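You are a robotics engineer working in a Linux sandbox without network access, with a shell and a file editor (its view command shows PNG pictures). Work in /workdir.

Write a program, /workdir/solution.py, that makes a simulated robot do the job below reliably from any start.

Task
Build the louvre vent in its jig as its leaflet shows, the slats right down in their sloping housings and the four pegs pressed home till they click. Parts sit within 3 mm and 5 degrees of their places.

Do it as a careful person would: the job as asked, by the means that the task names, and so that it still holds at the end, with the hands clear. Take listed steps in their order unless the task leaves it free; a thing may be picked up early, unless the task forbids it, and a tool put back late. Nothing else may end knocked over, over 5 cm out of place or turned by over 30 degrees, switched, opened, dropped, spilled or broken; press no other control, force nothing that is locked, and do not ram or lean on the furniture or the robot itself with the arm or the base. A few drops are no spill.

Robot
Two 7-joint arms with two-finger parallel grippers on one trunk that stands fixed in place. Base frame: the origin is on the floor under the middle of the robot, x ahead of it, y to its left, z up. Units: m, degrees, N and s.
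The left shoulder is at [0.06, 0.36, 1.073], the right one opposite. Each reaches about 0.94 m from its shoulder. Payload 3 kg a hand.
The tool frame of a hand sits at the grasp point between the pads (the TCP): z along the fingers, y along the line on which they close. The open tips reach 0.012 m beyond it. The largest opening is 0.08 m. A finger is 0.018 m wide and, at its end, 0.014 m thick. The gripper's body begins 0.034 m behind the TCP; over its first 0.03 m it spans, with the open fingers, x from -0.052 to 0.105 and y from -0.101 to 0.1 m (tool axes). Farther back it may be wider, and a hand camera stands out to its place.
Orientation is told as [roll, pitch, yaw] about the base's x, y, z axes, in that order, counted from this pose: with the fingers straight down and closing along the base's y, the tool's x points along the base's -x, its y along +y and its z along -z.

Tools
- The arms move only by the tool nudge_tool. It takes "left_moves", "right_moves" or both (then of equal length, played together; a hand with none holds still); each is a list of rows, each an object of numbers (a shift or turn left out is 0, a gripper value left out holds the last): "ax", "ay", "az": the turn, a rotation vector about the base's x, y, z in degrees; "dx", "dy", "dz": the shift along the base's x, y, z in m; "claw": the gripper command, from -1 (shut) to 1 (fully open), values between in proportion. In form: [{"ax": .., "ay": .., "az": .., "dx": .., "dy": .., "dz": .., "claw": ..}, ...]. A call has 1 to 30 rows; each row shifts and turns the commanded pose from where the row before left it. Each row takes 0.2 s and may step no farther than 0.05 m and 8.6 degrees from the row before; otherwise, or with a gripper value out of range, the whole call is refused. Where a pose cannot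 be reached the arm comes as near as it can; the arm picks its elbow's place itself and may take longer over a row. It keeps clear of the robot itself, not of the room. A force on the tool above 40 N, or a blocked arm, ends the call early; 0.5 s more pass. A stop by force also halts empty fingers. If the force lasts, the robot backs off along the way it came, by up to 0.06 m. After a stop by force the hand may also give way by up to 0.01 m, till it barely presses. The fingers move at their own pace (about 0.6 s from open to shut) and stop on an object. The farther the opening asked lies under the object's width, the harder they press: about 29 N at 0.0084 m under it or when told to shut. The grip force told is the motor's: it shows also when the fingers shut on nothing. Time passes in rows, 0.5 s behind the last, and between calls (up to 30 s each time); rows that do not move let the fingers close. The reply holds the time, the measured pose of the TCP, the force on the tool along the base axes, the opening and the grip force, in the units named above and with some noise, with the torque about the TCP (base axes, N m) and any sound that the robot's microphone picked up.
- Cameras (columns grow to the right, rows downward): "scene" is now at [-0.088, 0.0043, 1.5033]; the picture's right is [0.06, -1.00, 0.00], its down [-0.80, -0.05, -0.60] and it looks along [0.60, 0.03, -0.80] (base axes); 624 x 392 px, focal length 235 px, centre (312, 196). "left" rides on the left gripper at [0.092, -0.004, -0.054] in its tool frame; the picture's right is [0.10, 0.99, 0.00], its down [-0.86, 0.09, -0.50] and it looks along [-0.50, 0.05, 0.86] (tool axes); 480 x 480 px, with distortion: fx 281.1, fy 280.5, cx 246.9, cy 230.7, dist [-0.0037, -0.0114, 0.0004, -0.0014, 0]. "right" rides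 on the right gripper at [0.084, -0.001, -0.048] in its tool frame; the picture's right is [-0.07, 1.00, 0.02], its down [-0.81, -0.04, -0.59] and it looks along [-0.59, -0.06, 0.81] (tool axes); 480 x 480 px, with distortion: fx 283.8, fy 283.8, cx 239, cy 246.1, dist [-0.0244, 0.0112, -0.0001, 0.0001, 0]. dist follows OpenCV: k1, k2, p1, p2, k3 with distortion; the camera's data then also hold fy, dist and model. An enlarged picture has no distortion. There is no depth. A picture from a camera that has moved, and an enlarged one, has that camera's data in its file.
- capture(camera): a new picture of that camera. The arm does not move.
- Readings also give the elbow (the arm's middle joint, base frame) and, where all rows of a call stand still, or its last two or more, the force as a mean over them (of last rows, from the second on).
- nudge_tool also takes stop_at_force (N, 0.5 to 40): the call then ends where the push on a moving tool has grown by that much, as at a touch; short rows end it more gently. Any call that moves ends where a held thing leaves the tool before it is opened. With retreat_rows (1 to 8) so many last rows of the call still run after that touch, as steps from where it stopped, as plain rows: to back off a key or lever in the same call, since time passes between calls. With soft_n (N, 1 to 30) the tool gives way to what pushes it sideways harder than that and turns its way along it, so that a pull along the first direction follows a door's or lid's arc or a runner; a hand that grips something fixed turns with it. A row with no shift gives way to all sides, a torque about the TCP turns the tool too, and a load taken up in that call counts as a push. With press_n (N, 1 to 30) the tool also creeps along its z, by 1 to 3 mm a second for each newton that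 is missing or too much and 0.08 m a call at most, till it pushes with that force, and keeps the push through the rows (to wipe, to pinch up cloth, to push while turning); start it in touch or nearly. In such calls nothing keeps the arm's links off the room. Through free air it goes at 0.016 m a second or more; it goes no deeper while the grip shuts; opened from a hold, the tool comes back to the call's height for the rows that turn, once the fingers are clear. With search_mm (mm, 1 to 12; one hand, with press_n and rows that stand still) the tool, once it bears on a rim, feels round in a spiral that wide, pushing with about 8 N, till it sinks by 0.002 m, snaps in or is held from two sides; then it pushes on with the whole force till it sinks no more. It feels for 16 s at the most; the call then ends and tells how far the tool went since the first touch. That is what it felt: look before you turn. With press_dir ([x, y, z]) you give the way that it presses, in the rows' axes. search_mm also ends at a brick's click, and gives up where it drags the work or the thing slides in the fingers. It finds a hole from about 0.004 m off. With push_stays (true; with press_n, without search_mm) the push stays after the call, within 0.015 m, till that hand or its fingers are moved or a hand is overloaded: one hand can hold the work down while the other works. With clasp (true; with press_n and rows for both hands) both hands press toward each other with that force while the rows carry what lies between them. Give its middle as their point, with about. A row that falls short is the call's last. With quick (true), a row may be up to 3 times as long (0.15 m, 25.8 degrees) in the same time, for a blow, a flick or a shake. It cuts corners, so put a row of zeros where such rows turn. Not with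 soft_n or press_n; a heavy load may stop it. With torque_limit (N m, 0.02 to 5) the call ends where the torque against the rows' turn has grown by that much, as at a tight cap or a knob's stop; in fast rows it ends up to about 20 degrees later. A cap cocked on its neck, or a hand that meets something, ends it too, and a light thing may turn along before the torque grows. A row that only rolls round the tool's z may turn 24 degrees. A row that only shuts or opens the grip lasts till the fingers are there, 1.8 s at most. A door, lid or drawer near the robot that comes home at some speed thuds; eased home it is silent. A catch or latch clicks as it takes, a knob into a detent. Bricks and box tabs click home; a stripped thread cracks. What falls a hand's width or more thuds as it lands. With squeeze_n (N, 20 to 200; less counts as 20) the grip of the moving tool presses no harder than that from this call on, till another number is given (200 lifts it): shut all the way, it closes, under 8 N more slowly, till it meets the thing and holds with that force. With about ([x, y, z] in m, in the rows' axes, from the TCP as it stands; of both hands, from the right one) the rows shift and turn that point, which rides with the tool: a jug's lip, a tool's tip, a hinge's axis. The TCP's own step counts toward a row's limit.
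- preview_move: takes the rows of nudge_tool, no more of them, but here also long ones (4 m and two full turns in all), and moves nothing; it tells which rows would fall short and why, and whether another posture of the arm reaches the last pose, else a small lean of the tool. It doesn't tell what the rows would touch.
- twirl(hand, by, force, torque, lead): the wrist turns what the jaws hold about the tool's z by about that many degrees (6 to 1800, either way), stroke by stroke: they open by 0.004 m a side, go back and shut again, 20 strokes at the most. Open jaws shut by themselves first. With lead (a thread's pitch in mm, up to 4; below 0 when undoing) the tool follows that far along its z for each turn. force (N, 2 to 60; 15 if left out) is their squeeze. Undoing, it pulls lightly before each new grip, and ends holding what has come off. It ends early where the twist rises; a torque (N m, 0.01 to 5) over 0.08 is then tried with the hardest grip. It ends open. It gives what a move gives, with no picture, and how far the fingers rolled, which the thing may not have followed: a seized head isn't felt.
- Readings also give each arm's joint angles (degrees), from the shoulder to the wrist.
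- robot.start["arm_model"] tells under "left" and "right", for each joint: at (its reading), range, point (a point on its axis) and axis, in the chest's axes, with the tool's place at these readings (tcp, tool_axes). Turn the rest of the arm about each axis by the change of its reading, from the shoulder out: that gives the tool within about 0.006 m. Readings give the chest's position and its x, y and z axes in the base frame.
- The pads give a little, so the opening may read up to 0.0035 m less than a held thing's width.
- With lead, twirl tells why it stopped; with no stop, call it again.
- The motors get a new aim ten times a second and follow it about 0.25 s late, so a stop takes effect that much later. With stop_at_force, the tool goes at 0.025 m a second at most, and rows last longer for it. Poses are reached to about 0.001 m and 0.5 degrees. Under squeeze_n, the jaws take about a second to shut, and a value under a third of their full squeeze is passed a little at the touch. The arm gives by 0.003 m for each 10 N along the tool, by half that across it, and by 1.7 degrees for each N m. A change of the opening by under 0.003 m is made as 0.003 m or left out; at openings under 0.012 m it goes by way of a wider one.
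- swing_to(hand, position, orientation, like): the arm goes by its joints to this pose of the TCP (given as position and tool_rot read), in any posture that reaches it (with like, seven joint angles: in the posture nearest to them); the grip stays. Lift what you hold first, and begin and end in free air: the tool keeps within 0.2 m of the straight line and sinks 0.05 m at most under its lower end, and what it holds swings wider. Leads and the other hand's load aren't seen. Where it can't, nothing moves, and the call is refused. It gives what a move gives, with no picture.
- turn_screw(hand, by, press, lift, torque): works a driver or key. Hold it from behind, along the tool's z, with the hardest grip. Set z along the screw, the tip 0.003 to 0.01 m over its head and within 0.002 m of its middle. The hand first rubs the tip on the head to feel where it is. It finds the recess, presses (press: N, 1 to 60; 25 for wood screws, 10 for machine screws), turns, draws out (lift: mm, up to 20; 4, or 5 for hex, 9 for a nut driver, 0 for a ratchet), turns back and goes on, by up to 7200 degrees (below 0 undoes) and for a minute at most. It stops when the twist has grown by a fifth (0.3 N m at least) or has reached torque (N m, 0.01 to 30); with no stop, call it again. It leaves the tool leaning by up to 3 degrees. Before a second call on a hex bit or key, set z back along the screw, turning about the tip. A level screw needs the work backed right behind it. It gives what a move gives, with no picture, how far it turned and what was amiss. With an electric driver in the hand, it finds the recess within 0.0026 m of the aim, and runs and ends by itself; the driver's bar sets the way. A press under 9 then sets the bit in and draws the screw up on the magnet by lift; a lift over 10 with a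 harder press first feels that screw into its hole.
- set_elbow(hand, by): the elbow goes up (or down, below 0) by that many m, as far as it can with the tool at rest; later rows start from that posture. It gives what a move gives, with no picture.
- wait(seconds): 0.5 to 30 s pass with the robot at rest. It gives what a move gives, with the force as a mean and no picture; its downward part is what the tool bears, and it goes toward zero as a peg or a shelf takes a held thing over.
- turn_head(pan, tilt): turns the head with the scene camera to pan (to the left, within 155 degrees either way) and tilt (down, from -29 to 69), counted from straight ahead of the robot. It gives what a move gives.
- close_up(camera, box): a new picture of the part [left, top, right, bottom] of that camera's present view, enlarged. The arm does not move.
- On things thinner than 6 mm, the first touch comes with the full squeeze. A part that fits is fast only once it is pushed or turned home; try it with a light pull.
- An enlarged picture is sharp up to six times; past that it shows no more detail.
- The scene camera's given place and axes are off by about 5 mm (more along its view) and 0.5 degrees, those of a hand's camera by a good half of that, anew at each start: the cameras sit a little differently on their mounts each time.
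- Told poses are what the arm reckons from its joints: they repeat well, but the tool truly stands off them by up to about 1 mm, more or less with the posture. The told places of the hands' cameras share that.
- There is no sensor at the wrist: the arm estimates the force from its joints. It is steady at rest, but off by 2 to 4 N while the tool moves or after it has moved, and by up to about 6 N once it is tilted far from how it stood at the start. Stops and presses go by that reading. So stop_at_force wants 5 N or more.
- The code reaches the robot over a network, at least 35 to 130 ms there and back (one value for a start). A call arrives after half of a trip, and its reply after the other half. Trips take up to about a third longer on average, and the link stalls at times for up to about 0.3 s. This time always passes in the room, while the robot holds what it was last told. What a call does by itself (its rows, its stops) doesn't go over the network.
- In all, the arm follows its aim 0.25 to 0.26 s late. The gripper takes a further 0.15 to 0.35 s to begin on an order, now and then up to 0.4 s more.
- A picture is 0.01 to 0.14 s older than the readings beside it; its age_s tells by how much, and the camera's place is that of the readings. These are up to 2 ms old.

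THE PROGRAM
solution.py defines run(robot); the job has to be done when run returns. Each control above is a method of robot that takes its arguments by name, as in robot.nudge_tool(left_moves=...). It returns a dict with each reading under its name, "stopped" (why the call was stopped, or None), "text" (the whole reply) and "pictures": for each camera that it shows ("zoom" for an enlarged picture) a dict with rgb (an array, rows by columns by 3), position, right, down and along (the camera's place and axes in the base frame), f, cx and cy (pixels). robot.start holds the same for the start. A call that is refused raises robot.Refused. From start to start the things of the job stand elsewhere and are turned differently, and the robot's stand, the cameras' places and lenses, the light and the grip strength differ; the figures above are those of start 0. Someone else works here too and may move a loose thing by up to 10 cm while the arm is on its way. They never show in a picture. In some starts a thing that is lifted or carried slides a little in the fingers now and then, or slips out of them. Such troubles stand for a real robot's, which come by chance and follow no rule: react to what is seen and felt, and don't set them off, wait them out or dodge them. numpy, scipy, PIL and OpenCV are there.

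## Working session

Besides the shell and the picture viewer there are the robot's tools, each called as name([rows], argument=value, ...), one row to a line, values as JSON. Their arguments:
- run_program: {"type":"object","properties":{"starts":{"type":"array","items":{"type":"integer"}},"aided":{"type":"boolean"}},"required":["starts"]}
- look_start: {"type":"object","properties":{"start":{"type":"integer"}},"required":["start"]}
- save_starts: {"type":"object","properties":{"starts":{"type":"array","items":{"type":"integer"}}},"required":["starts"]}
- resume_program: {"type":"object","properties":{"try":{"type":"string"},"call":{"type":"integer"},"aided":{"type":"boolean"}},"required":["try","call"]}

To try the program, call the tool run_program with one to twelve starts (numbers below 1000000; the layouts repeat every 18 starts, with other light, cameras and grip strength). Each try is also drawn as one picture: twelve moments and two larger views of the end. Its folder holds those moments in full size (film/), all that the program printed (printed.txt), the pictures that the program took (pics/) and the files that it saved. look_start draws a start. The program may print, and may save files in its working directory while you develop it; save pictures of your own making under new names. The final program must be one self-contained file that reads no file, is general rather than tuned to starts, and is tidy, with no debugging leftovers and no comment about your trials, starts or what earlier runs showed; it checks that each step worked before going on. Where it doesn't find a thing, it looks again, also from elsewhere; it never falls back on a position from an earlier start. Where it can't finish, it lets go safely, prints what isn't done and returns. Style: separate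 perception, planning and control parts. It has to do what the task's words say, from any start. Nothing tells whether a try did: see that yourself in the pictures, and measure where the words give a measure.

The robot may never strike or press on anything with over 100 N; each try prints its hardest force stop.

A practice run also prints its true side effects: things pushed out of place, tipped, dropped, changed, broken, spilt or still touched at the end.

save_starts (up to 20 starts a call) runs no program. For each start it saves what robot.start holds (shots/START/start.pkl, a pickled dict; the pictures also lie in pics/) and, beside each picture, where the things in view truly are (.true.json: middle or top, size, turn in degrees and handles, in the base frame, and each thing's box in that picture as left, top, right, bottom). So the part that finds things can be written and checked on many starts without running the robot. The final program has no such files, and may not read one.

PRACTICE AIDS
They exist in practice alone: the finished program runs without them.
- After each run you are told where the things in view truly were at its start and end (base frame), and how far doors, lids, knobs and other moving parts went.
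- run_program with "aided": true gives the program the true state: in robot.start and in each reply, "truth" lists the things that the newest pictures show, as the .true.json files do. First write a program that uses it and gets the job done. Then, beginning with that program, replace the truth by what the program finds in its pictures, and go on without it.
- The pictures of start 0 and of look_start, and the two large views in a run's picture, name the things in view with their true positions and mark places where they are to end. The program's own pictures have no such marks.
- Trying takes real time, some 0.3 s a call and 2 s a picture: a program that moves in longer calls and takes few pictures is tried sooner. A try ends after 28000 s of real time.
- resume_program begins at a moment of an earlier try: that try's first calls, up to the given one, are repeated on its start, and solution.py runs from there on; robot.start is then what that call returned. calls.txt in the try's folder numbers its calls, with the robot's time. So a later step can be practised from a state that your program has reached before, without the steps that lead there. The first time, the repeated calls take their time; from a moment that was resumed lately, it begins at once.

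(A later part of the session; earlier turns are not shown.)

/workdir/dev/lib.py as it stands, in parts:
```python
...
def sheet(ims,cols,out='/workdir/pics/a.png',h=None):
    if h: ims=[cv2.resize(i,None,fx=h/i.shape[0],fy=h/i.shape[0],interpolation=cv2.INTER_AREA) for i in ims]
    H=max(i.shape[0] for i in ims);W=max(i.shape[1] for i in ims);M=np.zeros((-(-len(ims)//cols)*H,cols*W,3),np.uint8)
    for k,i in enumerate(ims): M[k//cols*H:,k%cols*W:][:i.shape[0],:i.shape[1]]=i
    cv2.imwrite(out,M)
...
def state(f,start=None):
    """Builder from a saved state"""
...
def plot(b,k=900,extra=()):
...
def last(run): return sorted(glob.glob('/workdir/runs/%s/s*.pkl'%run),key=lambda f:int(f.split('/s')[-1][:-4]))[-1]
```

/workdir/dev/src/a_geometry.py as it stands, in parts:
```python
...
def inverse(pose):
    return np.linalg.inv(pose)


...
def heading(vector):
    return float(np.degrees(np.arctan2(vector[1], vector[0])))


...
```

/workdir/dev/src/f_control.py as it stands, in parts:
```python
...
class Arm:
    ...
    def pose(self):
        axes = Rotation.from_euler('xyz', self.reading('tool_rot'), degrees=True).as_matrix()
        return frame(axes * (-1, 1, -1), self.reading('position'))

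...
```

```bash
cd /workdir; cat dev/src/d_kinematics.py dev/src/e_planning.py
```

```text
# ======================================================================================================
# Planning
# ======================================================================================================

class Kinematics:
    """One arm, whose joints turn about z, y, z, y, z, y, z when it is stretched upward."""

    def __init__(self, model, chest):
        carried, points, axes = chest, [], []
        for point, axis, reading in zip(np.array(model['point']), model['axis'], model['at']):
            points.append(apply(carried, point))
            axes.append(carried[:3, :3] @ axis)
            carried = carried @ shift(point) @ turn(unit(np.array(axis)), -reading) @ shift(-point)
        tool = carried @ frame(np.transpose(model['tool_axes']), model['tcp'])
        self.signs = np.sign(np.sum(axes, axis=1))
        self.limits = np.array(model['range'])
        self.shoulder = points[1]
        self.upper, self.fore, self.hand = points[3] - points[1], points[5] - points[3], tool[:3, 3] - points[5]
        self.tool_axes = Rotation.from_matrix(tool[:3, :3]).as_matrix()

    def forward(self, joints):
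        """Tool poses, and spheres (centres, radii) that cover the links, for rows of joint angles."""
        a = np.radians(np.reshape(joints, (-1, 7)) * self.signs).T
        upper = about_z(a[0]) @ about_y(a[1]) @ about_z(a[2])
        bent = upper @ about_y(a[3])
        fore = bent @ about_z(a[4])
        head = fore @ about_y(a[5])
        elbow = self.shoulder + upper @ self.upper
        wrist = elbow + bent @ self.fore
        poses = np.tile(np.eye(4), (len(elbow), 1, 1))
        poses[:, :3, :3] = head @ about_z(a[6]) @ self.tool_axes
        poses[:, :3, 3] = wrist + head @ self.hand
        spheres = [(self.shoulder + upper @ (0, 0, 0.22), 0.065), (wrist + fore @ (0, 0, -0.30), 0.065),
                   (wrist + fore @ (0, 0, -0.22), 0.065), (wrist, 0.06),
                   (wrist + head @ (self.hand[0], 0, -0.03), 0.055), (wrist + head @ (self.hand[0], 0, 0.05), 0.055)]
        spheres += [(elbow + upper @ (0, side * 0.055, 0), 0.06) for side in (-1, 1)]
        spheres += [(wrist + fore @ (0, -np.sign(self.shoulder[1]) * inward, back), radius)
                    for inward, back, radius in ((0.075, 0, 0.055), (0.07, -0.08, 0.05), (0.05, -0.16, 0.05))]
        return poses, np.stack([s[0] for s in spheres], 1), np.array([s[1] for s in spheres])

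    def solutions(self, poses, step):
        """All postures for the poses, with the last joint tried every `step` degrees: (pose index, joints)."""
        last = np.radians(np.arange(self.limits[6, 0] + 8, self.limits[6, 1] - 8, step) * self.signs[6])
        head = (poses[:, :3, :3] @ self.tool_axes.T)[:, None] @ about_z(-last)
        span = poses[:, None, :3, 3] - head @ self.hand - self.shoulder
        lengths = np.linalg.norm([self.upper, self.fore], axis=1)
        cosine = (dot(span, span) - lengths @ lengths) / (2 * lengths.prod())
        bend = (np.arctan2(self.upper[0], self.upper[2]) - np.arctan2(self.fore[0], self.fore[2])
                + np.arccos(np.clip(cosine, -1, 1)))
        in_fore = about_y(-bend) @ self.upper + self.fore
        in_head = (head * span[..., None]).sum(-2)
        square = in_fore[..., 0] ** 2 - in_head[..., 1] ** 2
        index, tried = np.nonzero((np.abs(cosine) < 1) & (square > 0))
        head, bend, in_fore, in_head, square = (v[index, tried] for v in (head, bend, in_fore, in_head, square))
        found = []
        for across in (np.sqrt(square), -np.sqrt(square)):
            pitch = np.arctan2(across, in_fore[:, 2]) - np.arctan2(in_head[:, 0], in_head[:, 2])
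            roll = np.arctan2(0, in_fore[:, 0]) - np.arctan2(in_head[:, 1], across)
            m = head @ about_y(-pitch) @ about_z(-roll) @ about_y(-bend)
            for s in (1, -1):
                found.append(np.stack([np.arctan2(s * m[:, 1, 2], s * m[:, 0, 2]),
                                       s * np.arccos(np.clip(m[:, 2, 2], -1, 1)),
                                       np.arctan2(s * m[:, 2, 1], -s * m[:, 2, 0]), bend, roll, pitch, last[tried]], 1))
        middle = self.limits.mean(1)
        joints = (np.degrees(np.concatenate(found)) * self.signs - middle + 180) % 360 - 180 + middle
        inside = self.slack(joints).min(1) > 6
        return np.tile(index, 4)[inside], joints[inside]

    def slack(self, joints):
        return np.minimum(joints - self.limits[:, 0], self.limits[:, 1] - joints)

    def strain(self, joints):
        """How awkward postures are: near a joint's limit, twisted, stretched, or with the wrist folded."""
        return ((np.maximum(0, 1 - self.slack(joints) / 25) ** 2).sum(1) * 3
                + (joints[:, 2] / 70) ** 2 + (joints[:, 4] / 110) ** 2 + (joints[:, 0] / 150) ** 2
                + (np.maximum(0, 62 - joints[:, 3]) / 15) ** 2 + (np.maximum(0, joints[:, 5] - 100) / 20) ** 2)

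@dataclass(eq=False)
class Grip:
    """The tool's pose in a part's frame. Only a firm grip will do for bringing the part into its seat."""
    pose: np.ndarray
    width: float
    cost: float
    firm: bool = True

    def centred(self, held):
        """A part's pose in the tool frame, once the pads have squared it up between them."""
        closing, middle = (held @ self.pose)[:3, 1], (held @ self.pose)[:3, 3]
        return twist(np.r_[0, 0, 0, np.cross(closing, Y)]) @ shift(-Y * middle[1]) @ held


@dataclass(eq=False)
class Landing:
    """Where a part is let go: in a seat, `rise` short of its end, or on a free spot of the bench."""
    pose: np.ndarray
    way: np.ndarray
    cost: float = 0.0
    rise: float = 0.0
    seat: Seat = None

    @property
    def hover(self):
        """How far before the end of its way the part is first held."""
        return max(self.seat.depth + 25 * MM, 50 * MM) if self.seat else HOVER


@dataclass(eq=False)
class Move:
    """One part taken from where it is to a landing, with the arm's postures over both places."""
    cost: float
    arm: 'Arm'
    thing: Thing
    grip: Grip
    landing: Landing
    over_part: np.ndarray
    over_landing: np.ndarray


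HOVER = 0.07            # over a part, for the last look at it
EASE = 4.5 * MM         # the least opening over a part's width
WIDE = 0.08


def downward(closing, pitch):
    """A tool that points down and closes along this line; a pitch above zero lifts its camera."""
    x = unit(np.cross(closing, -Z))
    return frame(np.column_stack([x, closing, np.cross(x, closing)])) @ turn(Y, pitch)


def grips_for(thing):
    """Ways to take a part as it lies."""
    shape, axes, middle = thing.shape, thing.pose[:3, :3].T, thing.pose[:3, 3]
    grips = []

    def add(closing, spot, lowest, width, cost, pitches, firm=True):
        for flip, pitch in itertools.product((1, -1), pitches):
            tool = downward(closing * flip, pitch)
            under = np.abs(tool[2, :3]) @ (9 * MM, (width + EASE) / 2 + 12 * MM, TIP)
            tool[:3, 3] = (spot - 3 * MM * tool[:3, 2]) * (1, 1, 0) + Z * (lowest + under)
            lean = (pitch / (90 if shape.name == 'peg' else 35)) ** 2
            grips.append(Grip(inverse(thing.pose) @ tool, width, cost + lean, firm))

    if shape.name == 'peg':
        u, head = shape.unit, middle + axes[2] * 17.5 * shape.unit
        if abs(axes[2, 2]) > 0.7:
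            top, width = (head, 14 * u) if axes[2, 2] > 0 else (2 * middle - head, 8 * u)
            for degrees in range(0, 180, 30):
                add(turn(Z, degrees)[:3, 1] @ axes, top, top[2] - 5 * u, width, 0, (-20, 0, 20, 40))
            return grips
        across, lowest = unit(np.cross(axes[2], Z)), head[2] - 7.6 * u + 1.3 * MM
        for roll in (0, -12, 12):
            add(apply(turn(axes[2], roll), across), head, lowest, 14 * u, abs(roll) / 12, (-15, 0, 15, 30, 42))
        add(across, middle - axes[2] * 4 * u, lowest, 8 * u, 1.5, (-15, 0, 15, 30), False)
        add(np.cross(Z, across), middle, lowest, 50 * u, 1.5, (-15, 0, 15, 30), False)
        return grips
    height = np.abs(axes[:, 2]) @ shape.half
    for axis in np.flatnonzero((np.abs(axes[:, 2]) < 0.7) & (shape.half < 0.03)):
        along, half = axes[shape.half.argmax()], shape.half.max()
        places = [(k * 11 * shape.unit, abs(k) <= 4) for k in range(-5, 6)]
        if 'stile' not in shape.name:
            places += [(end * (half + over * MM), False) for end in (1, -1) for over in (-6, 0, 4)]
        depths = {'slat': (15, 11), 'rail': (18, 10)}.get(shape.name, (20,))
        for (offset, firm), (rank, depth) in itertools.product(places, enumerate(depths)):
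            spot = middle + along * offset
            thick = height - abs(along[2]) * half
            add(axes[axis], spot, spot[2] + max(thick - depth * MM, 1.3 * MM - thick), 2 * shape.half[axis],
                (offset / 0.05) ** 2 + 0.4 * rank, (-24, -12, 0, 12, 24, 36), firm)
    return grips


def landings_in(seat, jig):
    """Ways to leave a part in its seat. Where the hand has no room, the part goes the last of the way by itself."""
    ways = {'slat': [(0, rise) for rise in (3, 8, 13, 18, 23)], 'peg': [(0, 18), (0, 24)],
            'rail': [(0, 0), (0, 5), (0, 9), (0, 13), (2, 13), (4, 13), (5.5, 14), (7, 14)]}
    landings = []
    for lean, rise in ways.get(seat.shape.name, [(0, 0)]):
        pivot = seat.pose[:3, 3] + (Z * 20 - seat.open_side * 11) * seat.shape.unit
        leaning = shift(pivot) @ turn(np.cross(seat.open_side, Z), lean) @ shift(-pivot)
        pose = jig @ leaning @ shift(seat.way * rise * seat.shape.unit) @ seat.pose
        landings += [Landing(pose @ twin, jig[:3, :3] @ seat.way, rise / 25 + lean / 6, rise * seat.shape.unit, seat)
                     for twin in seat.twins()]
    return landings


class Planner:
    """Chooses arms, grips, postures and paths. It moves nothing."""

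    def __init__(self, bench, arms):
        self.bench, self.arms = bench, arms

    def other(self, arm):
        return self.arms[1 - self.arms.index(arm)]

    def tall(self, arm):
        """What the arm's links can meet: the tall things, and the other arm in its parking place."""
        other = self.other(arm)
        poses, centres, radii = other.kinematics.forward(other.parking)
        links = Boxes(shifted(np.eye(4), centres[0]), np.outer(radii, (0.85, 0.85, 0.85)))
        return self.bench.tall() + links + Boxes(poses[0] @ shift((0.03, 0, -0.06)), (0.09, 0.1, 0.075))

    def link_gaps(self, arm, joints, tall):
        _, centres, radii = arm.kinematics.forward(joints)
        over_bench = centres[..., 2] - self.bench.jig.pose[2, 3] - 0.05
        return (np.minimum(tall.distance_to(centres), over_bench) - radii).min(1)

    def postures(self, arm, poses, like=None):
        """The best posture for each tool pose, and its cost (infinite where there is none)."""
        costs, best = np.full(len(poses), np.inf), np.zeros((len(poses), 7))
        index, joints = arm.kinematics.solutions(poses, 5 if len(poses) > 5 else 1.5)
        strain = arm.kinematics.strain(joints) + (0 if like is None else (((joints - like) / 25) ** 2).sum(1))
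        order = np.lexsort((strain, index))
        index, joints, strain, tall = index[order], joints[order], strain[order], self.tall(arm)
        rank = np.arange(len(index)) - np.searchsorted(index, index)
        for batch in (rank == 0, (rank % 2 == 1) & (rank < 40)):
            tried = np.flatnonzero(batch & (strain < costs[index]) & ((strain < 9) | (like is not None)))
            gaps = self.link_gaps(arm, joints[tried], tall)
            total = strain[tried] + np.where(gaps > 0.008, 2 * np.maximum(0, 1 - gaps / 0.05) ** 2, np.inf)
            np.minimum.at(costs, index[tried], total)
            winners = tried[total == costs[index[tried]]]
            best[index[winners]] = joints[winners]
        return costs, best

    def hand_gaps(self, hand, poses, way, obstacles):
        """The hand's least gap to the obstacles as it comes to each pose against `way`; below zero it can't."""
        lowest = (hand.corners().reshape(-1, 3) @ poses[:, 2, :3].T).min(0) + poses[:, 2, 3]
        gaps = np.where(lowest > self.bench.jig.pose[2, 3], 6 * MM, -1.0)
        for back in (0, 0.012, 0.026, 0.045, 0.07):
            free = np.flatnonzero(gaps > -MM)
            if len(free):
                moved = shift(way * back) @ poses[free]
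                gaps[free] = np.minimum(gaps[free], hand.gaps(moved, obstacles, 6 * MM))
        return gaps + MM

    def access(self, arm, poses, openings, way, obstacles):
        """The cost of bringing the hand to each pose, and the posture there."""
        costs, joints = np.full(len(poses), np.inf), np.zeros((len(poses), 7))
        gaps, openings = np.zeros(len(poses)), np.broadcast_to(openings, len(poses))
        for opening in np.unique(openings):
            same = openings == opening
            gaps[same] = self.hand_gaps(arm.hand(opening), poses[same], way, obstacles)
        free = gaps > 0
        if free.any():
            costs[free], joints[free] = self.postures(arm, poses[free])
        return costs + 4 * (1 - gaps / (7 * MM)) ** 2, joints

    def grip_costs(self, arm, grips, places, way, obstacles):
        """`access` for every place of a part (rows) with every grip (columns)."""
        poses = (np.reshape(places, (-1, 1, 4, 4)) @ np.reshape([g.pose for g in grips], (-1, 4, 4))).reshape(-1, 4, 4)
        openings = np.tile([g.width + EASE for g in grips], len(places))
        costs, joints = self.access(arm, poses, openings, way, obstacles.near(places[0][:3, 3], 0.24))
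        return costs.reshape(len(places), len(grips)), joints.reshape(len(places), len(grips), 7)

    def backed_off(self, arm, joints, vector):
        """The nearest posture with the tool shifted, or None."""
        costs, found = self.postures(arm, shift(vector) @ arm.kinematics.forward(joints)[0], joints)
        return found[0] if np.isfinite(costs[0]) and np.abs(found[0] - joints).max() < 45 else None

    def takings(self, thing, obstacles):
        """For each arm, the best grips with which it can take the part: (arm, grips, costs, postures)."""
        grips, result = grips_for(thing), []
        for arm in self.arms:
            (costs,), (joints,) = self.grip_costs(arm, grips, [thing.pose], Z, obstacles)
            costs = costs + [g.cost for g in grips] + (0 if arm.at_work else 0.3)
            chosen = [i for i in np.argsort(costs)[:70] if np.isfinite(costs[i])]
            if chosen:
                result.append((arm, [grips[i] for i in chosen], costs[chosen], joints[chosen]))
        return result

    def best_move(self, thing, takings, landings, obstacles):
        """The cheapest move of a part to one of the landings, which all come in the same way; or None."""
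        best, way = None, landings[0].way
        for arm, grips, take_costs, take_joints in takings:
            costs, joints = self.grip_costs(arm, grips, [landing.pose for landing in landings], way, obstacles)
            costs += take_costs + np.abs(joints - take_joints).max(2) / 400 + [[landing.cost] for landing in landings]
            if landings[0].seat:
                costs[:, [not arm.can_guide(thing.shape, grip) for grip in grips]] = np.inf
            for flat in np.argsort(costs, axis=None)[:8]:
                row, column = divmod(flat, len(grips))
                if costs[row, column] >= (best.cost if best else np.inf):
                    break
                landing = landings[row]
                over_part = self.backed_off(arm, take_joints[column], Z * HOVER)
                over_landing = self.backed_off(arm, joints[row, column], way * (landing.hover - landing.rise))
                if over_part is not None and over_landing is not None:
                    best = Move(costs[row, column], arm, thing, grips[column], landing, over_part, over_landing)
        return best

    def free_spots(self, thing, obstacles):
        """Groups of poses in which the part can be put down, a group for each spot, the roomiest first."""
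        shape, jig, groups = thing.shape, self.bench.jig.pose, []
        rest = shape.rests[0] if shape.name == 'peg' else shift(Z * shape.half[2])
        spots = list(itertools.product((-0.19, -0.24, -0.28, -0.15), (-0.1, -0.03, -0.18, 0.02)))
        if shape.name == 'peg':
            spots += [(x, -0.19) for x in (-0.08, 0.0, 0.08, 0.16)]
        for x, y in spots:
            poses = jig @ planar(np.array([(x, y, k * np.pi / 4) for k in range(8)])) @ rest
            gaps = shape.solid.gaps(poses, obstacles, 0.04)
            on_top = [BENCH_TOP.moved(jig).distance_to(shape.solid.grown(0.012).moved(pose).corners() * (1, 1, 0)
                                                       + Z * jig[2, 3]).max() < MM for pose in poses]
            usable = (gaps > 0.02) & on_top
            if usable.any():
                groups.append((gaps[usable].sum(), poses[usable]))
        return [poses for _, poses in sorted(groups, key=lambda group: -group[0])]

    def move_for_new_grip(self, thing, takings, seat, obstacles):
        """The cheapest move to a free spot from which the part can then be brought into the seat; or None."""
        groups, landings = self.free_spots(thing, obstacles), landings_in(seat, self.bench.jig.pose)
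        if not groups or not takings:
            return None
        onward = []
        for arm in self.arms:
            grips = [grip for grip in grips_for(Thing(thing.shape, groups[0][0])) if arm.can_guide(thing.shape, grip)]
            costs, _ = self.grip_costs(arm, grips, [landing.pose for landing in landings], landings[0].way, obstacles)
            costs = (costs + [[landing.cost] for landing in landings]).min(0) + [g.cost for g in grips]
            chosen = np.argsort(costs)[:8]
            onward.append((arm, [grips[i] for i in chosen], costs[chosen]))
        takings, moves = [(arm, *(column[:16] for column in rest)) for arm, *rest in takings], []
        for poses in groups:
            later = np.min([(self.grip_costs(arm, chosen, poses, Z, obstacles)[0] + costs).min(1)
                            for arm, chosen, costs in onward], axis=0)
            move = self.best_move(thing, takings, [Landing(pose, Z, cost) for pose, cost in zip(poses, later)], obstacles)
            moves += [move] if move else []
            if len(moves) == 4:
                break
        return min(moves, key=lambda m: m.cost, default=None)

    def move_toward(self, seats, ignored=()):
        """The best next move for one of the seats, as if the ignored things weren't there; or None."""
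        moves, tried = [], []
        for thing in self.bench.loose:
            fitting = [seat for seat in seats if seat.shape is thing.shape]
            if fitting and thing not in ignored:
                obstacles = self.bench.obstacles([thing, *ignored])
                takings = self.takings(thing, obstacles)
                tried.append((thing, takings, fitting[0], obstacles))
                moves.append(self.best_move(thing, takings, landings_in(fitting[0], self.bench.jig.pose), obstacles))
        if not any(move and move.cost < 7 for move in moves):
            moves += [self.move_for_new_grip(*case) for case in tried]
        return min(filter(None, moves), key=lambda m: m.cost, default=None)

    def move_on(self, move, held, seat=None):
        """A move for a part as it is held now: into the seat or, without one, to a free spot; or None."""
        takings = [(move.arm, [Grip(inverse(held), move.grip.width, 0)], np.zeros(1), move.arm.joints[None])]
        if not seat:
            return self.move_aside(move.thing, takings)
        return self.best_move(move.thing, takings, landings_in(seat, self.bench.jig.pose), self.bench.obstacles())

    def move_aside(self, thing, takings=None):
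        """The cheapest move of a part to a free spot; or None."""
        obstacles = self.bench.obstacles([thing])
        takings = self.takings(thing, obstacles) if takings is None else takings
        moves = [self.best_move(thing, takings, [Landing(pose, Z) for pose in poses], obstacles)
                 for poses in self.free_spots(thing, obstacles)[:6]]
        return min(filter(None, moves), key=lambda m: m.cost, default=None)

    def next_move(self, seats):
        """A move toward one of the seats or, where a loose part is badly in the way, one that clears it off."""
        move = self.move_toward(seats)
        if move and move.cost < 10:
            return move
        wanted = [t for t in self.bench.loose if any(t.shape is seat.shape for seat in seats)]
        places = [t.pose for t in wanted] + [self.bench.jig.pose @ seat.pose for seat in seats]
        for thing in sorted(self.bench.loose, key=lambda t: min(distance(t.pose, place) for place in places)):
            if thing not in wanted and thing.shape.name != 'peg':
                then = self.move_toward(seats, [thing])
                aside = then and (not move or then.cost < move.cost - 3) and self.move_aside(thing)
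                if aside:
                    return aside
        return move

    def opening_for(self, arm, pose, width, way, obstacles):
        """The widest useful opening for which the fingers have room at this pose."""
        gaps = {extra: self.hand_gaps(arm.hand(width + extra), pose[None], way, obstacles)[0]
                for extra in (14 * MM, 10 * MM, 7 * MM, EASE)}
        return width + next(extra for extra, gap in gaps.items() if gap >= min(gaps[EASE], 3 * MM) - 0.1 * MM)

    def pressing(self, seat):
        """Where shut fingertips press a part home: (arm, tool pose when it is home, posture before the press)."""
        home, way = self.bench.jig.pose @ seat.pose, self.bench.jig.pose[:3, :3] @ seat.way
        top = home @ shift(Z * seat.shape.half[2]) @ turn(X, 180)
        leans = [(0, X)] + [(degrees, axis) for degrees in (-12, 12) for axis in (X, Y)]
        cases = list(itertools.product(range(0, 360, 15 if seat.shape.name == 'peg' else 90), leans))
        poses = np.array([top @ turn(Z, about) @ turn(axis, lean) @ shift(-Z * TIP) for about, (lean, axis) in cases])
        options = []
        for arm in self.arms:
            costs, joints = self.access(arm, poses, 0.0, way, self.bench.obstacles([seat.thing]))
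            costs += [abs(lean) / 6 + (0 if arm.at_work else 2) for _, (lean, _) in cases]
            options += [(costs[i], arm, poses[i], joints[i]) for i in np.argsort(costs)[:4] if np.isfinite(costs[i])]
        for _, arm, pose, joints in sorted(options, key=lambda option: option[0]):
            before = self.backed_off(arm, joints, way * PRESS_HOVER)
            if before is not None:
                return arm, pose, before
        raise Setback(f'no hand can press the {seat.name}')

    def viewpoint(self, arm, target, reach, headings, pitches):
        """The easiest posture that aims the hand's camera at a point from `reach` away: (cost, posture)."""
        poses = []
        for degrees, pitch in itertools.product(headings, pitches):
            tool = downward((self.bench.jig.pose @ turn(Z, degrees))[:3, 1], pitch)
            poses.append(shift(target - apply(tool @ arm.camera, Z * reach)) @ tool)
        costs, joints = self.access(arm, np.array(poses), WIDE, Z * 0, self.bench.obstacles().grown(0.02))
        return costs.min(), joints[costs.argmin()]

    def parking(self, arm):
        """A posture high up at the arm's own side, out of the head camera's view of the bench."""
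        side = np.sign(arm.kinematics.shoulder[1])
        places = np.array([(x, side * y, 1.24) for y in (0.38, 0.33, 0.28, 0.23, 0.18) for x in (0.4, 0.46, 0.52)])
        costs, joints = self.access(arm, shifted(downward(Y, 0), places), WIDE, Z * 0, self.bench.tall().grown(0.04))
        costs -= 12 * np.abs(places[:, 1])
        return joints[costs.argmin()] if np.isfinite(costs.min()) else arm.joints

    def route(self, arm, goal, load):
        """Postures through which the arm can swing to the goal; `load` is the hand and what it holds."""
        top = BENCH_TOP.moved(self.bench.jig.pose)
        tall = self.tall(arm)
        obstacles = self.bench.solids() + self.bench.clutter + top + tall

        def room(joints):
            poses = arm.kinematics.forward(joints)[0]
            return poses[:, :3, 3], min(load.gaps(poses, obstacles, 0.012).min(), self.link_gaps(arm, joints, tall).min())

        def free(start, end):
            points, gap = room(np.linspace(start, end, int(np.abs(end - start).max() / 1.5) + 2))
            stray = np.linalg.norm(points - np.linspace(points[0], points[-1], len(points)), axis=1).max()
            return gap >= margin and stray < 0.17 and points[:, 2].min() > min(points[0, 2], points[-1, 2]) - 0.04

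        start = arm.joints
        ends, margin = room(np.array([start, goal]))
        margin -= 2 * MM
        if free(start, goal):
            return [goal]
        halfway = (start + goal) / 2
        bulge = ends.mean(0) - arm.kinematics.forward(halfway)[0][0, :3, 3]
        for up, out in ((0.02, 0), (0.05, 0), (0.03, 0.06), (0.1, 0), (0.08, 0.1), (0.16, 0.04), (0.24, 0.1)):
            away = Z * up - self.bench.jig.pose[:3, 1] * out
            first, last = (self.backed_off(arm, joints, away) for joints in (start, goal))
            middle = self.backed_off(arm, halfway, bulge + away)
            for stops in ([middle], [first], [last], [first, last], [first, middle, last]):
                path = [start, *stops, goal]
                if all(stop is not None for stop in stops) and all(map(free, path, path[1:])):
                    return path[1:]
        raise Setback(f'the {arm.side} arm finds no free way')


PRESS_HOVER = 0.045
```

```bash
cd /workdir; cat dev/src/f_control.py dev/src/g_job.py
```

```text
# ======================================================================================================
# Control
# ======================================================================================================

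class Setback(Exception):
    """Something went otherwise than planned; the step can be tried anew."""


class Rig:
    """The link to the robot, its newest readings and its head camera."""

    def __init__(self, robot):
        self.robot, self.readings = robot, dict(robot.start)
        self.arms = [Arm(self, side) for side in ('left', 'right')]
        self.head_mount, self.clicks = np.eye(4), 0

    def call(self, control, **arguments):
        try:
            reply = getattr(self.robot, control)(**arguments)
        except self.robot.Refused as refusal:
            raise Setback(f'{control} was refused: {refusal}') from refusal
        self.readings.update(reply)
        self.clicks += any(sound in reply['text'] for sound in ('click', 'snap'))
        return reply

    def enlarged(self, camera, corner, size):
        box = [int(v) for v in (*corner, *np.add(np.asarray(corner, int), size))]
        return self.call('close_up', camera=camera, box=box)['pictures']['zoom']

    def look(self, points, sharpness):
        """A view of the points from the head, joined from tiles of about this focal length."""
        whole = View(self.robot.start['pictures']['scene'], self.head_mount)
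        pixels = np.clip(whole.project(np.reshape(points, (-1, 3))), 0, whole.size)
        tile = (whole.size * min(1.0, whole.f / sharpness)).astype(int)
        counts = np.ceil(np.ptp(pixels, axis=0) / (tile - 2)).astype(int)
        first = (pixels.min(0) + pixels.max(0) - counts * (tile - 2)) / 2
        corners = [np.clip(first + index * (tile - 2), 0, whole.size - tile) for index in np.ndindex(*counts)]
        return View.joined([self.enlarged('scene', corner, tile) for corner in corners], self.head_mount)


class Arm:
    """One arm with its gripper and its camera."""

    ROW = 0.2

    def __init__(self, rig, side):
        self.rig, self.side = rig, side
        start = rig.readings
        chest = frame(np.transpose(start['chest axes']), start['chest position'])
        self.kinematics = Kinematics(start['arm_model'][side], chest)
        self.lens = View(start['pictures'][side])
        self.bracket, self.mount = inverse(self.pose) @ self.lens.told, np.eye(4)
        self.parking, self.at_work, self.way_out = self.joints, False, Z

    def reading(self, name):
        return np.array(self.rig.readings[f'{self.side}_{name}'], float)

    @property
    def pose(self):
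        axes = Rotation.from_euler('xyz', self.reading('tool_rot'), degrees=True).as_matrix()
        return frame(axes * (-1, 1, -1), self.reading('position'))

    @property
    def camera(self):
        """The camera's pose in the tool frame."""
        return self.bracket @ self.mount

    @property
    def joints(self):
        return self.reading('joint angles')

    @property
    def gap(self):
        return float(self.reading('finger_gap'))

    def hand(self, opening=None):
        return hand_boxes(self.gap if opening is None else opening, self.camera)

    def fingers(self):
        """The boxes of the hand that stand in its camera's view."""
        return self.hand()[4:11].grown(MM).moved(self.pose)

    def can_guide(self, shape, grip):
        """Whether the grip will do for seating the part. Of a slat, the camera has to see the nearer end."""
        if shape.name != 'slat' or not grip.firm:
            return grip.firm
        self.lens.pose = grip.pose @ self.camera
        end = shape.half * (np.sign(grip.pose[0, 0]), 0, 1)
        return abs(grip.pose[0, 3]) < 0.55 * shape.half[0] and self.lens.contains(self.lens.project(end), 22)

    def rows(self, rows, **options):
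        return self.rig.call('nudge_tool', **{f'{self.side}_moves': rows}, **options)

    def move(self, *goals, speed=0.06, guard=None):
        """Goes straight from pose to pose. Returns False if a touch of `guard` newtons or anything else stopped it."""
        rows = []
        for start, end in zip((self.pose, *goals), goals):
            count = int(max(distance(start, end) / (speed * self.ROW), angle(start, end) / 4)) + 1
            step = np.r_[end[:3, 3] - start[:3, 3], np.degrees(rotation_between(start, end))] / count
            rows += [dict(zip(('dx', 'dy', 'dz', 'ax', 'ay', 'az'), step.tolist()))] * count
        options = {'stop_at_force': guard} if guard else {}
        return not any(self.rows(rows[i:i + 30], **options)['stopped'] for i in range(0, len(rows), 30))

    def move_by(self, vector, **options):
        return self.move(shift(vector) @ self.pose, **options)

    def swing(self, start, end):
        """Goes by the joints from one posture to another; a stretch that is refused is split, at last done in rows."""
        poses = self.kinematics.forward(np.linspace(start, end, 4))[0]
        turned = Rotation.from_matrix(poses[-1, :3, :3] * (-1, 1, -1)).as_euler('xyz', degrees=True)
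        try:
            arrived = not self.rig.call('swing_to', hand=self.side, position=poses[-1, :3, 3].tolist(),
                                        orientation=turned.tolist(), like=end.tolist())['stopped']
        except Setback:
            if np.abs(end - start).max() > 25:
                self.swing(start, (start + end) / 2)
                return self.swing((start + end) / 2, end)
            arrived = self.move(*poses[1:])
        if not arrived:
            raise Setback(f"the {self.side} arm was stopped on its way: {self.rig.readings['stopped']}")

    def open(self, opening):
        if abs(opening - self.gap) > MM:
            self.rows([{'claw': float(np.clip(opening / 0.04 - 1, -1, 1))}])

    def shut(self):
        self.rows([{'claw': -1.0}, {}])

    def holds(self, width):
        return width - 4.5 * MM < self.gap < width + 2.5 * MM

    def press(self, force, seconds):
        """Pushes along the fingers."""
        self.rows([{}] * round(seconds / self.ROW), press_n=force)

    def look(self, points=None):
        """A view from the hand, once it has come to rest, enlarged to the points if any are given."""
        self.rig.call('wait', seconds=0.6)
        corner, size = np.zeros(2), self.lens.size.min()
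        if points is not None:
            self.lens.pose = self.pose @ self.camera
            pixels = np.clip(self.lens.project(np.reshape(points, (-1, 3))), 0, size)
            side = int(np.clip(np.ptp(pixels, axis=0).max(), size / 3, size))
            corner, size = np.clip((pixels.min(0) + pixels.max(0) - side) / 2, 0, size - side), side
        return View(self.rig.enlarged(self.side, corner, size), self.mount)


# ======================================================================================================
# The job
# ======================================================================================================

# How far a held part may have slid along and down the fingers (mm) and swivelled between them (degrees)
STEADY = 0.1, 0.1, 0.1
CARRIED = STEADY, (1, 3, 0.1), (12, 5, 8)
LEVELLED = (0.4, 0.5, 0.15), (3, 0.5, 0.15)
CAUGHT = STEADY, (0.3, 0.3, 16)


class Builder:
    """Works through the leaflet's steps, checking each part before it goes on to the next."""

    def __init__(self, robot):
        self.rig = Rig(robot)
        self.arms = self.rig.arms
        self.bench = self.planner = None
        self.move = self.held = None        # the move under way, and its part's pose in the tool frame

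    # ---- finding the work

    def get_ready(self):
        rise = [{'dz': 0.02}] * 11
        self.rig.call('nudge_tool', left_moves=rise, right_moves=rise)
        self.bench = self.find_bench()
        self.planner = Planner(self.bench, self.arms)
        for arm in self.arms:
            arm.parking = arm.joints
        for arm in self.arms:
            arm.parking = self.planner.parking(arm)
            self.travel(arm, arm.parking)
        middle = self.bench.jig.pose[:3, 3]
        first, second = sorted(self.arms, key=lambda arm: np.linalg.norm(arm.kinematics.shoulder - middle))
        self.bench.set_jig(*self.calibrate(first, np.r_[doubt(15, 15, 20, 0.01, 2), 0.04]))
        self.calibrate(second, np.r_[doubt(0.7, 0.7, 0.7, 0.01, 0.1), 0.001])
        self.survey()

    def find_bench(self):
        """Finds the jig with the head camera, roughly: the bench's height is left to the hands' cameras."""
        for height in (0.72, 0.68, 0.76):
            region = Boxes.spanning(((0.3, -0.55, height), (1.0, 0.55, height))).corners()
            found = []
            for pose in find_jig(self.rig.look(region, 450), height):
                view = self.rig.look(jig_shape(1.15).solid.moved(pose).corners(), 1000)
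                found += [locate(view, jig_shape(scale), pose, doubt(6, 6, 0.1, 0.001, 2))
                          for scale in np.arange(0.9, 1.11, 0.015)]
                best = max(found, key=lambda seen: seen.score)
                if best.score > 0.6:
                    bench = Bench(best.pose, best.shape.unit / MM)
                    bench.find_leaflet(view)
                    return bench
        raise Setback('the jig is nowhere to be seen')

    def calibrate(self, arm, doubts):
        """Looks at the jig from several sides to learn how the hand's camera sits. Returns the jig's pose and scale."""
        jig, postures, views = self.bench.jig, [], []
        for reach, around, pitches in ((0.19, 0, (0, 8)), (0.36, 90, (-25, -10, 20)), (0.18, 180, (0, 8, 20)),
                                       (0.36, 180, (35, 25)), (0.22, 270, (30, 20)), (0.27, 0, (-28, -20))):
            cost, joints = self.planner.viewpoint(arm, apply(jig.pose, (0, -0.02, 0.012)), reach,
                                                  range(around - 30, around + 31, 15), pitches)
            postures += [joints] if np.isfinite(cost) else []
        for joints in sorted(postures, key=lambda joints: joints[6]):
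            self.bring(arm, joints)
            views.append(arm.look(jig.solid.grown(0.015).corners()))
        if len(views) < 2:
            return jig.pose, self.bench.scale
        pose, scale, mount, score = calibrate(views, jig.pose, self.bench.scale, doubts, doubt(3, 3, 8, 0.35, 0.35))
        if score < 0.5:
            raise Setback(f"the {arm.side} hand's camera doesn't make out the jig")
        arm.mount = mount
        return pose, scale

    def survey(self, tipped=False):
        """Takes stock of the bench with the head camera."""
        for arm in self.arms:
            self.park(arm)
        bench = self.bench
        area = Boxes.spanning(((-0.32, -0.24, 0), (0.42, 0.2, 0.05))).moved(bench.jig.pose)
        view = self.rig.look(area.corners(), 1250)
        if not bench.loose and not bench.placed():
            *_, mount, score = calibrate([view], bench.jig.pose, bench.scale, np.full(7, 1e-5), doubt(5, 5, 14, 0.5, 0.5))
            self.rig.head_mount, view.pose = mount, view.told @ mount
        bench.find_leaflet(view)
        bench.take_in(view, tipped=tipped)
        bench.map_clutter(view)

    def look_closer(self, shapes):
        """Searches the bench from above with the hands' cameras, till no part of these shapes is missing."""
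        for x, y in ((0.21, -0.12), (0.22, 0.01), (0.05, -0.15), (0, 0), (-0.18, -0.12), (-0.2, 0.05)):
            if not any(self.bench.missing()[shape] for shape in shapes):
                break
            target = apply(self.bench.jig.pose, (x, y, 0))
            options = [(*self.planner.viewpoint(arm, target, 0.25, range(0, 360, 30), (0, 15, 30)), arm)
                       for arm in self.arms]
            cost, joints, arm = min(options, key=lambda option: option[0])
            if np.isfinite(cost):
                arm.open(WIDE)
                self.bring(arm, joints)
                self.bench.take_in(arm.look(), arm.fingers(), tipped=True)

    # ---- getting about

    def travel(self, arm, joints):
        load = arm.hand() + (self.move.thing.shape.solid.moved(self.held) if self.move and self.move.arm is arm else Boxes())
        for stop in self.planner.route(arm, joints, load):
            arm.swing(arm.joints, stop)

    def park(self, arm):
        if arm.at_work:
            self.travel(arm, arm.parking)
            arm.at_work = False

    def bring(self, arm, joints, way_out=Z):
        self.park(self.planner.other(arm))
        arm.at_work, arm.way_out = True, way_out
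        self.travel(arm, joints)

    # ---- handling parts

    def take(self, move):
        """Looks at the part from just above it, grips it and lifts it."""
        arm, thing, grip, bench = move.arm, move.thing, move.grip, self.bench
        opening = self.planner.opening_for(arm, thing.pose @ grip.pose, grip.width, Z, bench.obstacles([thing]))
        self.bring(arm, move.over_part)
        arm.open(WIDE)
        seen = bench.check(arm.look(thing.solid.grown(0.02).corners()), thing, arm.fingers())
        if seen.score < 0.6:
            bench.loose.remove(thing)
            bench.mistaken.append(thing)
            raise Setback(f'the {thing.shape.name} is not where it was seen')
        thing.pose = seen.pose
        goal = thing.pose @ grip.pose
        arm.open(opening)
        arm.move(shift(Z * (HOVER - 0.01)) @ goal)
        arrived = arm.move(shift(Z * 0.022) @ goal, guard=7) and arm.move(goal, speed=0.02, guard=6)
        if not arrived and distance(arm.pose, goal) > 2.5 * MM:
            raise Setback(f'the fingers met something on their way to the {thing.shape.name}')
        arm.shut()
        if not arm.holds(grip.width):
            arm.open(opening)
            raise Setback(f'the fingers did not get the {thing.shape.name}')
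        self.move, self.held = move, grip.centred(inverse(arm.pose) @ thing.pose)
        bench.loose.remove(thing)
        if not arm.move_by(Z * HOVER, guard=32) or not arm.holds(grip.width):
            raise Setback(f'the {thing.shape.name} did not come up freely')

    def follow_part(self, slacks, lead=0.15):
        """Checks how the part sits in the fingers: (view, whether it was made out).

        Each slack allows it more play than the one before, and counts only if it then fits better by `lead`.
        """
        arm, shape = self.move.arm, self.move.thing.shape
        view = arm.look(shape.solid.grown(0.045).moved(arm.pose @ self.held).corners() if shape.name == 'peg' else None)
        if not arm.holds(self.move.grip.width):
            raise Setback(f'the {shape.name} has left the fingers')
        pads, cover = arm.pose @ shift(Z * TIP / 3) @ turn(X, 90), arm.fingers() + self.bench.cover()
        guess, bar, made_out = arm.pose @ self.held, 0.4, False
        if shape.name == 'peg' and abs(unit(view.eye - guess[:3, 3]) @ guess[:3, 2]) > 0.9:
            return view, False
        for along, down, swivel in slacks:
            seen = locate(view, shape, guess, doubt(along, down, 0.2, 0.2, swivel), cover, pads, 1.2 * MM)
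            LOGS.append(round(seen.score * 100))
            if seen.score > bar:
                self.held, made_out = inverse(arm.pose) @ seen.pose, True
                bar = seen.score + lead
            bar = max(bar, 0.6)
        return view, made_out

    def sight(self, slacks, lead=0.15):
        """Measures the held part and its seat. Returns how the seat has shifted for this arm."""
        arm, seat = self.move.arm, self.move.landing.seat
        view, made_out = self.follow_part(slacks, lead)
        if not made_out and seat.shape.name != 'peg':
            raise Setback(f"the {seat.shape.name} can't be made out in the fingers")
        cover = arm.fingers() + seat.shape.solid.grown(MM).moved(arm.pose @ self.held)
        return self.bench.anchor(view, cover) @ self.bench.play_of(seat, view, cover)

    def tool_for(self, drift, travel, aside=(0, 0, 0)):
        """The tool pose that holds the part so far before the end of its way."""
        landing = self.move.landing
        return drift @ shift(landing.way * (travel - landing.rise) + aside) @ landing.pose @ inverse(self.held)

    def let_go(self):
        arm, thing, landing = self.move.arm, self.move.thing, self.move.landing
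        thing.pose = shift(-landing.way * landing.rise) @ landing.pose
        arm.open(self.planner.opening_for(arm, arm.pose, self.move.grip.width, landing.way, self.bench.obstacles()))
        self.move = self.held = None
        if landing.seat:
            landing.seat.thing = thing
        else:
            self.bench.loose.append(thing)
        arm.move_by(landing.way * (landing.hover - landing.rise))

    def put_down(self):
        """Sets the held part on a free spot of the bench."""
        arm = self.move.arm
        self.bring(arm, self.move.over_landing)
        self.follow_part(CARRIED)
        arm.move(self.tool_for(np.eye(4), HOVER - 0.01), guard=7)
        if arm.move(self.tool_for(np.eye(4), 8 * MM), guard=7):
            arm.move(self.tool_for(np.eye(4), -1.5 * MM), speed=0.008, guard=5)
        self.let_go()

    def level(self, drift):
        """Rests the held slat on both stiles, next to its housings: that squares it in the fingers."""
        arm, landing = self.move.arm, self.move.landing
        depth, aside = landing.seat.depth, self.bench.jig.pose[:3, :3] @ landing.seat.open_side * -3.3 * MM
        arm.move(self.tool_for(drift, depth + 9 * MM, aside), guard=8)
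        if arm.move(self.tool_for(drift, depth - 10 * MM, aside), speed=0.008, guard=10.01):
            raise Setback('the slat did not come to rest on the stiles')
        resting = self.tool_for(drift, depth, aside) @ self.held
        lengthwise = (inverse(resting) @ arm.pose @ self.held)[0, 3]
        self.held = self.move.grip.centred(inverse(arm.pose) @ resting @ shift(X * lengthwise))
        arm.move_by(landing.way * 7 * MM)

    def lag(self, drift, travel):
        """How far the held part's worst corner is from where it should be, so far before the end of its way."""
        seat, wanted = self.move.landing.seat, self.tool_for(drift, travel) @ self.held
        return max(seat.misfit(seat.pose @ inverse(wanted) @ self.move.arm.pose @ self.held))

    def carry(self):
        """Brings the held part before its seat, by another way if it has slid far. Returns the seat's shift."""
        move = self.move
        self.bring(move.arm, move.over_landing, move.landing.way)
        drift = self.sight(CARRIED)
        slid = self.held @ move.grip.pose
        if distance(slid, np.eye(4)) > 8 * MM or angle(slid, np.eye(4)) > 7:
            onward = self.planner.move_on(move, self.held, move.landing.seat)
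            if not onward:
                raise Setback(f'the {move.thing.shape.name} sits badly in the fingers')
            move.grip, move.landing, move.over_landing = onward.grip, onward.landing, onward.over_landing
            self.bring(move.arm, move.over_landing, move.landing.way)
            drift = self.sight(CARRIED)
        return drift

    def insert(self):
        """Brings the held part into its seat: it comes in a little toward the open side, then settles."""
        drift = self.carry()
        arm, landing = self.move.arm, self.move.landing
        seat, axes = landing.seat, self.bench.jig.pose[:3, :3]
        aside, mouth = axes @ seat.open_side * 1.1 * MM, seat.depth + 4 * MM
        entered = max(seat.depth - 14 * MM, landing.rise)
        for dodge in ((0, 0), (0, 0), (1, 0), (-1, 0), (0, 1), (0, -1)):
            dodge = (axes @ seat.pose[:3, :2]) @ dodge * (2 * MM if seat.shape.name == 'peg' else MM)
            arm.move(self.tool_for(drift, mouth + 10 * MM, aside), guard=8)
            if seat.shape.name == 'slat':
                self.level(drift)
            arm.move(self.tool_for(drift, mouth, aside), guard=8)
            drift = self.sight(LEVELLED if seat.shape.name == 'slat' else CARRIED)
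            arm.move(self.tool_for(drift, seat.depth + 2 * MM, aside + dodge), speed=0.012, guard=8)
            arm.move(self.tool_for(drift, seat.depth - 3 * MM, aside + dodge),
                     self.tool_for(drift, max(seat.depth - 6 * MM, entered), dodge / 2),
                     self.tool_for(drift, entered), speed=0.012, guard=8)
            drift = self.sight(CAUGHT, 0.08)
            if self.lag(drift, entered) < 4 * MM:
                arm.move(self.tool_for(drift, landing.rise), speed=0.015, guard=8)
                if seat.shape.name == 'slat':
                    drift = self.sight(CAUGHT)
                if self.lag(drift, landing.rise) < max(4 * MM, (entered - landing.rise) / 2):
                    return self.let_go()
            arm.move_by(landing.way * ((self.tool_for(drift, mouth + 10 * MM) - arm.pose)[:3, 3] @ landing.way), guard=15)
        raise Setback(f'the {seat.name} does not go in')

    def inspect(self, arm, seat):
        """Looks at a part in its seat. Returns how far it stands out, and where the arm takes the room to be."""
        bench, thing, fingers = self.bench, seat.thing, arm.fingers()
        view = arm.look(thing.solid.grown(0.045).corners())
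        drift = bench.anchor(view, fingers + thing.solid, [thing])
        seen = bench.in_seat(seat, view, fingers)
        if seen.score < bench.FAINT:
            seat.thing = None
            raise Setback(f'the {seat.name} is not seen in its seat')
        thing.pose = seen.pose
        return seat.misfit(inverse(bench.jig.pose) @ seen.pose)[0], drift

    def press_home(self, seat):
        """Presses a part to the end of its seat with the shut fingertips, and checks that it is there."""
        arm, home, before = self.planner.pressing(seat)
        way, is_peg = self.bench.jig.pose[:3, :3] @ seat.way, seat.shape.name == 'peg'
        self.bring(arm, before, way)
        arm.open(WIDE)
        out, drift = self.inspect(arm, seat)
        home, clicks = drift @ home, self.rig.clicks
        arm.shut()
        top = (seat.thing.pose - self.bench.jig.pose @ seat.pose)[:3] @ (0, 0, seat.shape.half[2], 1)
        arm.move(shift(way * 5 * MM + (top if is_peg else way * out)) @ home, guard=7)
        steps = [shift(way * max(out - 6 * MM, 0)) @ home, shift(-way * 2 * MM) @ home]
        arm.move(*steps, speed=0.012, guard=6.01)
        for force in (18, 30, 30, 30) if is_peg else (12, 12, 18):
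            arm.press(force, 1.6 if is_peg else 1.0)
            felt = (arm.pose - home)[:3, 3] @ way
            LOG('  pressed', felt * 1000, arm.reading('wrist_force'), self.rig.clicks - clicks) if is_peg else 0
            if self.rig.clicks > clicks or (felt < MM and not is_peg):
                break
        arm.move(shift(way * PRESS_HOVER) @ home)
        arm.open(WIDE)
        out, _ = self.inspect(arm, seat)
        seat.done = felt < 1.5 * MM and out < 3.5 * MM
        LOG(seat.name, 'felt', round(felt * 1000, 1), 'seen', round(out * 1000, 1))
        if not seat.done:
            raise Setback(f'the {seat.name} still stands {max(felt, out) / MM:.1f} mm proud')

    # ---- the steps

    def advance(self, seats):
        """Does the next thing that brings one of these seats nearer to done."""
        begun = [seat for seat in seats if seat.thing]
        if begun:
            return self.press_home(begun[0])
        move = self.planner.next_move(seats)
        if not move:
            raise Setback(f'there is no way to bring a part to the {seats[0].name}')
        self.take(move)
        if move.landing.seat:
            self.insert()
        else:
            self.put_down()

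    def free_hands(self):
        """Backs the hands out of the work and puts down what is still held: on a free spot, or where it came from."""
        for arm in self.arms:
            short = self.bench.jig.pose[2, 3] + 0.115 - arm.pose[2, 3]
            if arm.at_work and short > 0:
                arm.move_by(arm.way_out * short / arm.way_out[2], guard=15)
        move = self.move
        if move and move.arm.gap > 3 * MM:
            back = Move(0, move.arm, move.thing, move.grip, Landing(move.thing.pose, Z), move.over_part, move.over_part)
            move.grip.width = move.arm.gap + MM
            self.move = self.planner.move_on(move, self.held) or back
            self.put_down()
        self.move = self.held = None

    def recover(self, step):
        """After a setback: gets the hands clear and takes stock anew."""
        self.free_hands()
        self.survey(tipped=True)
        self.look_closer({seat.shape for seat in step})

    def work_through(self, step):
        patience, upset = 4 + 2 * len(step), False
        while seats := [seat for seat in step if not seat.done]:
            try:
                if upset:
                    self.recover(step)
                upset = False
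                self.advance(seats)
            except Setback as setback:
                if not patience:
                    raise
                patience, upset = patience - 1, True
                print(f'Trying again: {setback}.')
                LOG('#%d SETBACK' % _S['n'], setback)

    def build(self):
        self.get_ready()
        for step in self.bench.steps:
            if step is self.bench.steps[-1]:
                self.survey()
            self.look_closer({seat.shape for seat in step})
            self.work_through(step)

    def wind_up(self):
        if self.planner:
            self.free_hands()
            for arm in self.arms:
                self.park(arm)


def run(robot):
    builder = Builder(robot)
    for stage in (builder.build, builder.wind_up):
        try:
            stage()
        except Setback as setback:
            print(f'Stopped: {setback}.')
    undone = [seat.name for seat in builder.bench.seats if not seat.done] if builder.bench else ['the whole vent']
    print(f"Not done: {', '.join(undone)}." if undone else 'The louvre vent is built.')
```

```bash
cd /workdir/dev; cat P.py; cat L; cat t_bench.py; cat > /tmp/a.py <<'E'
from lib import *
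ims=[]
for s in (6,13,2,4,8):
    b=state(last('019_start%d'%s)); im=plot(b,k=800); cv2.putText(im,str(s),(5,20),0,.7,(0,0,0),2); ims.append(im)
    H=inverse(b.bench.jig.pose); print(s,round(heading(b.bench.jig.pose[:3,0])),b.bench.jig.pose[:3,3],[(t.shape.name,((H@t.pose)[:3,3]*1000).round()) for t in b.bench.loose])
sheet(ims,2)
E
PYTHONPATH=. python3 /tmp/a.py
```

```text
import glob,os,re
def rawpic(run,n):
    """file of the picture taken by call n"""
    calls=[l.split() for l in open(run+'/calls.txt') if re.match(r'\d+ ',l)]
    k=[int(c[0]) for c in calls if c[-1]=='close_up'].index(n)
    return sorted(glob.glob(run+'/pics/*_zoom.png'),key=lambda f:int(os.path.basename(f).split('_')[0]))[k]
#!/bin/bash
# L start [grep pattern] : newest log of that start
d=$(ls -d /workdir/runs/*_start$1* | grep -E "start$1(\$|_)" | tail -1); echo $d
grep -E "${2:-.}" $d/log.txt | sed -e 's/\.0\b//g; s/-0\([], ]\)/0\1/g; s/, / /g' | cut -c1-${W:-170}
from t_survey import *
ims=[]
for k in (1,2,4,7,11,13,16):
    v,j,s,T,sc=load(k);t=time.time()
    b=Bench(j,s);b.find_leaflet(v);t1=time.time();b.take_in(v);t2=time.time();b.map_clutter(v)
    L=b.fixtures['leaflet'];l=inverse(j)@L.pose
    S=[b.check(v,x) for x in b.loose+list(b.fixtures.values())]
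    print(k,'%.1f %.1f %.1f'%(t1-t,t2-t1,time.time()-t2),len(b.clutter.poses),L.shape.half[0],l[:2,3],round(heading(l[:3,0]),1),' '.join('%s%d/%d'%(x.shape.name[:2],x.score*100,1000*min([np.linalg.norm(x.pose[:3,3]-u['centre']) for u in T if x.shape.name in u['name']]+[.099])) for x in S))
    im=draw(v,S)
    for c,h in zip(b.clutter.corners(),b.clutter.halves): cv2.polylines(im,[v.project(c[[0,2,6,4]]).astype(np.int32)],True,(0,int(h[2]*8000),255))
    q=v.project(apply(j,[(.45,-.24,0),(.45,.16,.05),(.05,-.24,0),(.05,.16,0)])).astype(int).clip(0);ims.append(im[q[:,1].min():q[:,1].max(),q[:,0].min():q[:,0].max()])
    pickle.dump((j,s,[(x.shape.name,x.pose) for x in b.loose],{n:(x.shape.half,x.pose) for n,x in b.fixtures.items()},(b.clutter.poses,b.clutter.halves)),open(f'/tmp/b{k}.pkl','wb'))
sheet(ims[:3]+ims[3:4]+ims[5:],3)Traceback (most recent call last):
  File "/tmp/a.py", line 1, in <module>
    from lib import *
  File "/workdir/dev/lib.py", line 3, in <module>
    for _f in sorted(glob.glob('/workdir/dev/src/*.py')): exec(compile(open(_f).read(),_f,'exec'))
                                                          ~~~~^^^^^^^^^^^^^^^^^^^^^^^^^^^^^^^^^^^^
  File "/workdir/dev/src/a_geometry.py", line 12, in <module>
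    import cv2
ModuleNotFoundError: No module named 'cv2'
```

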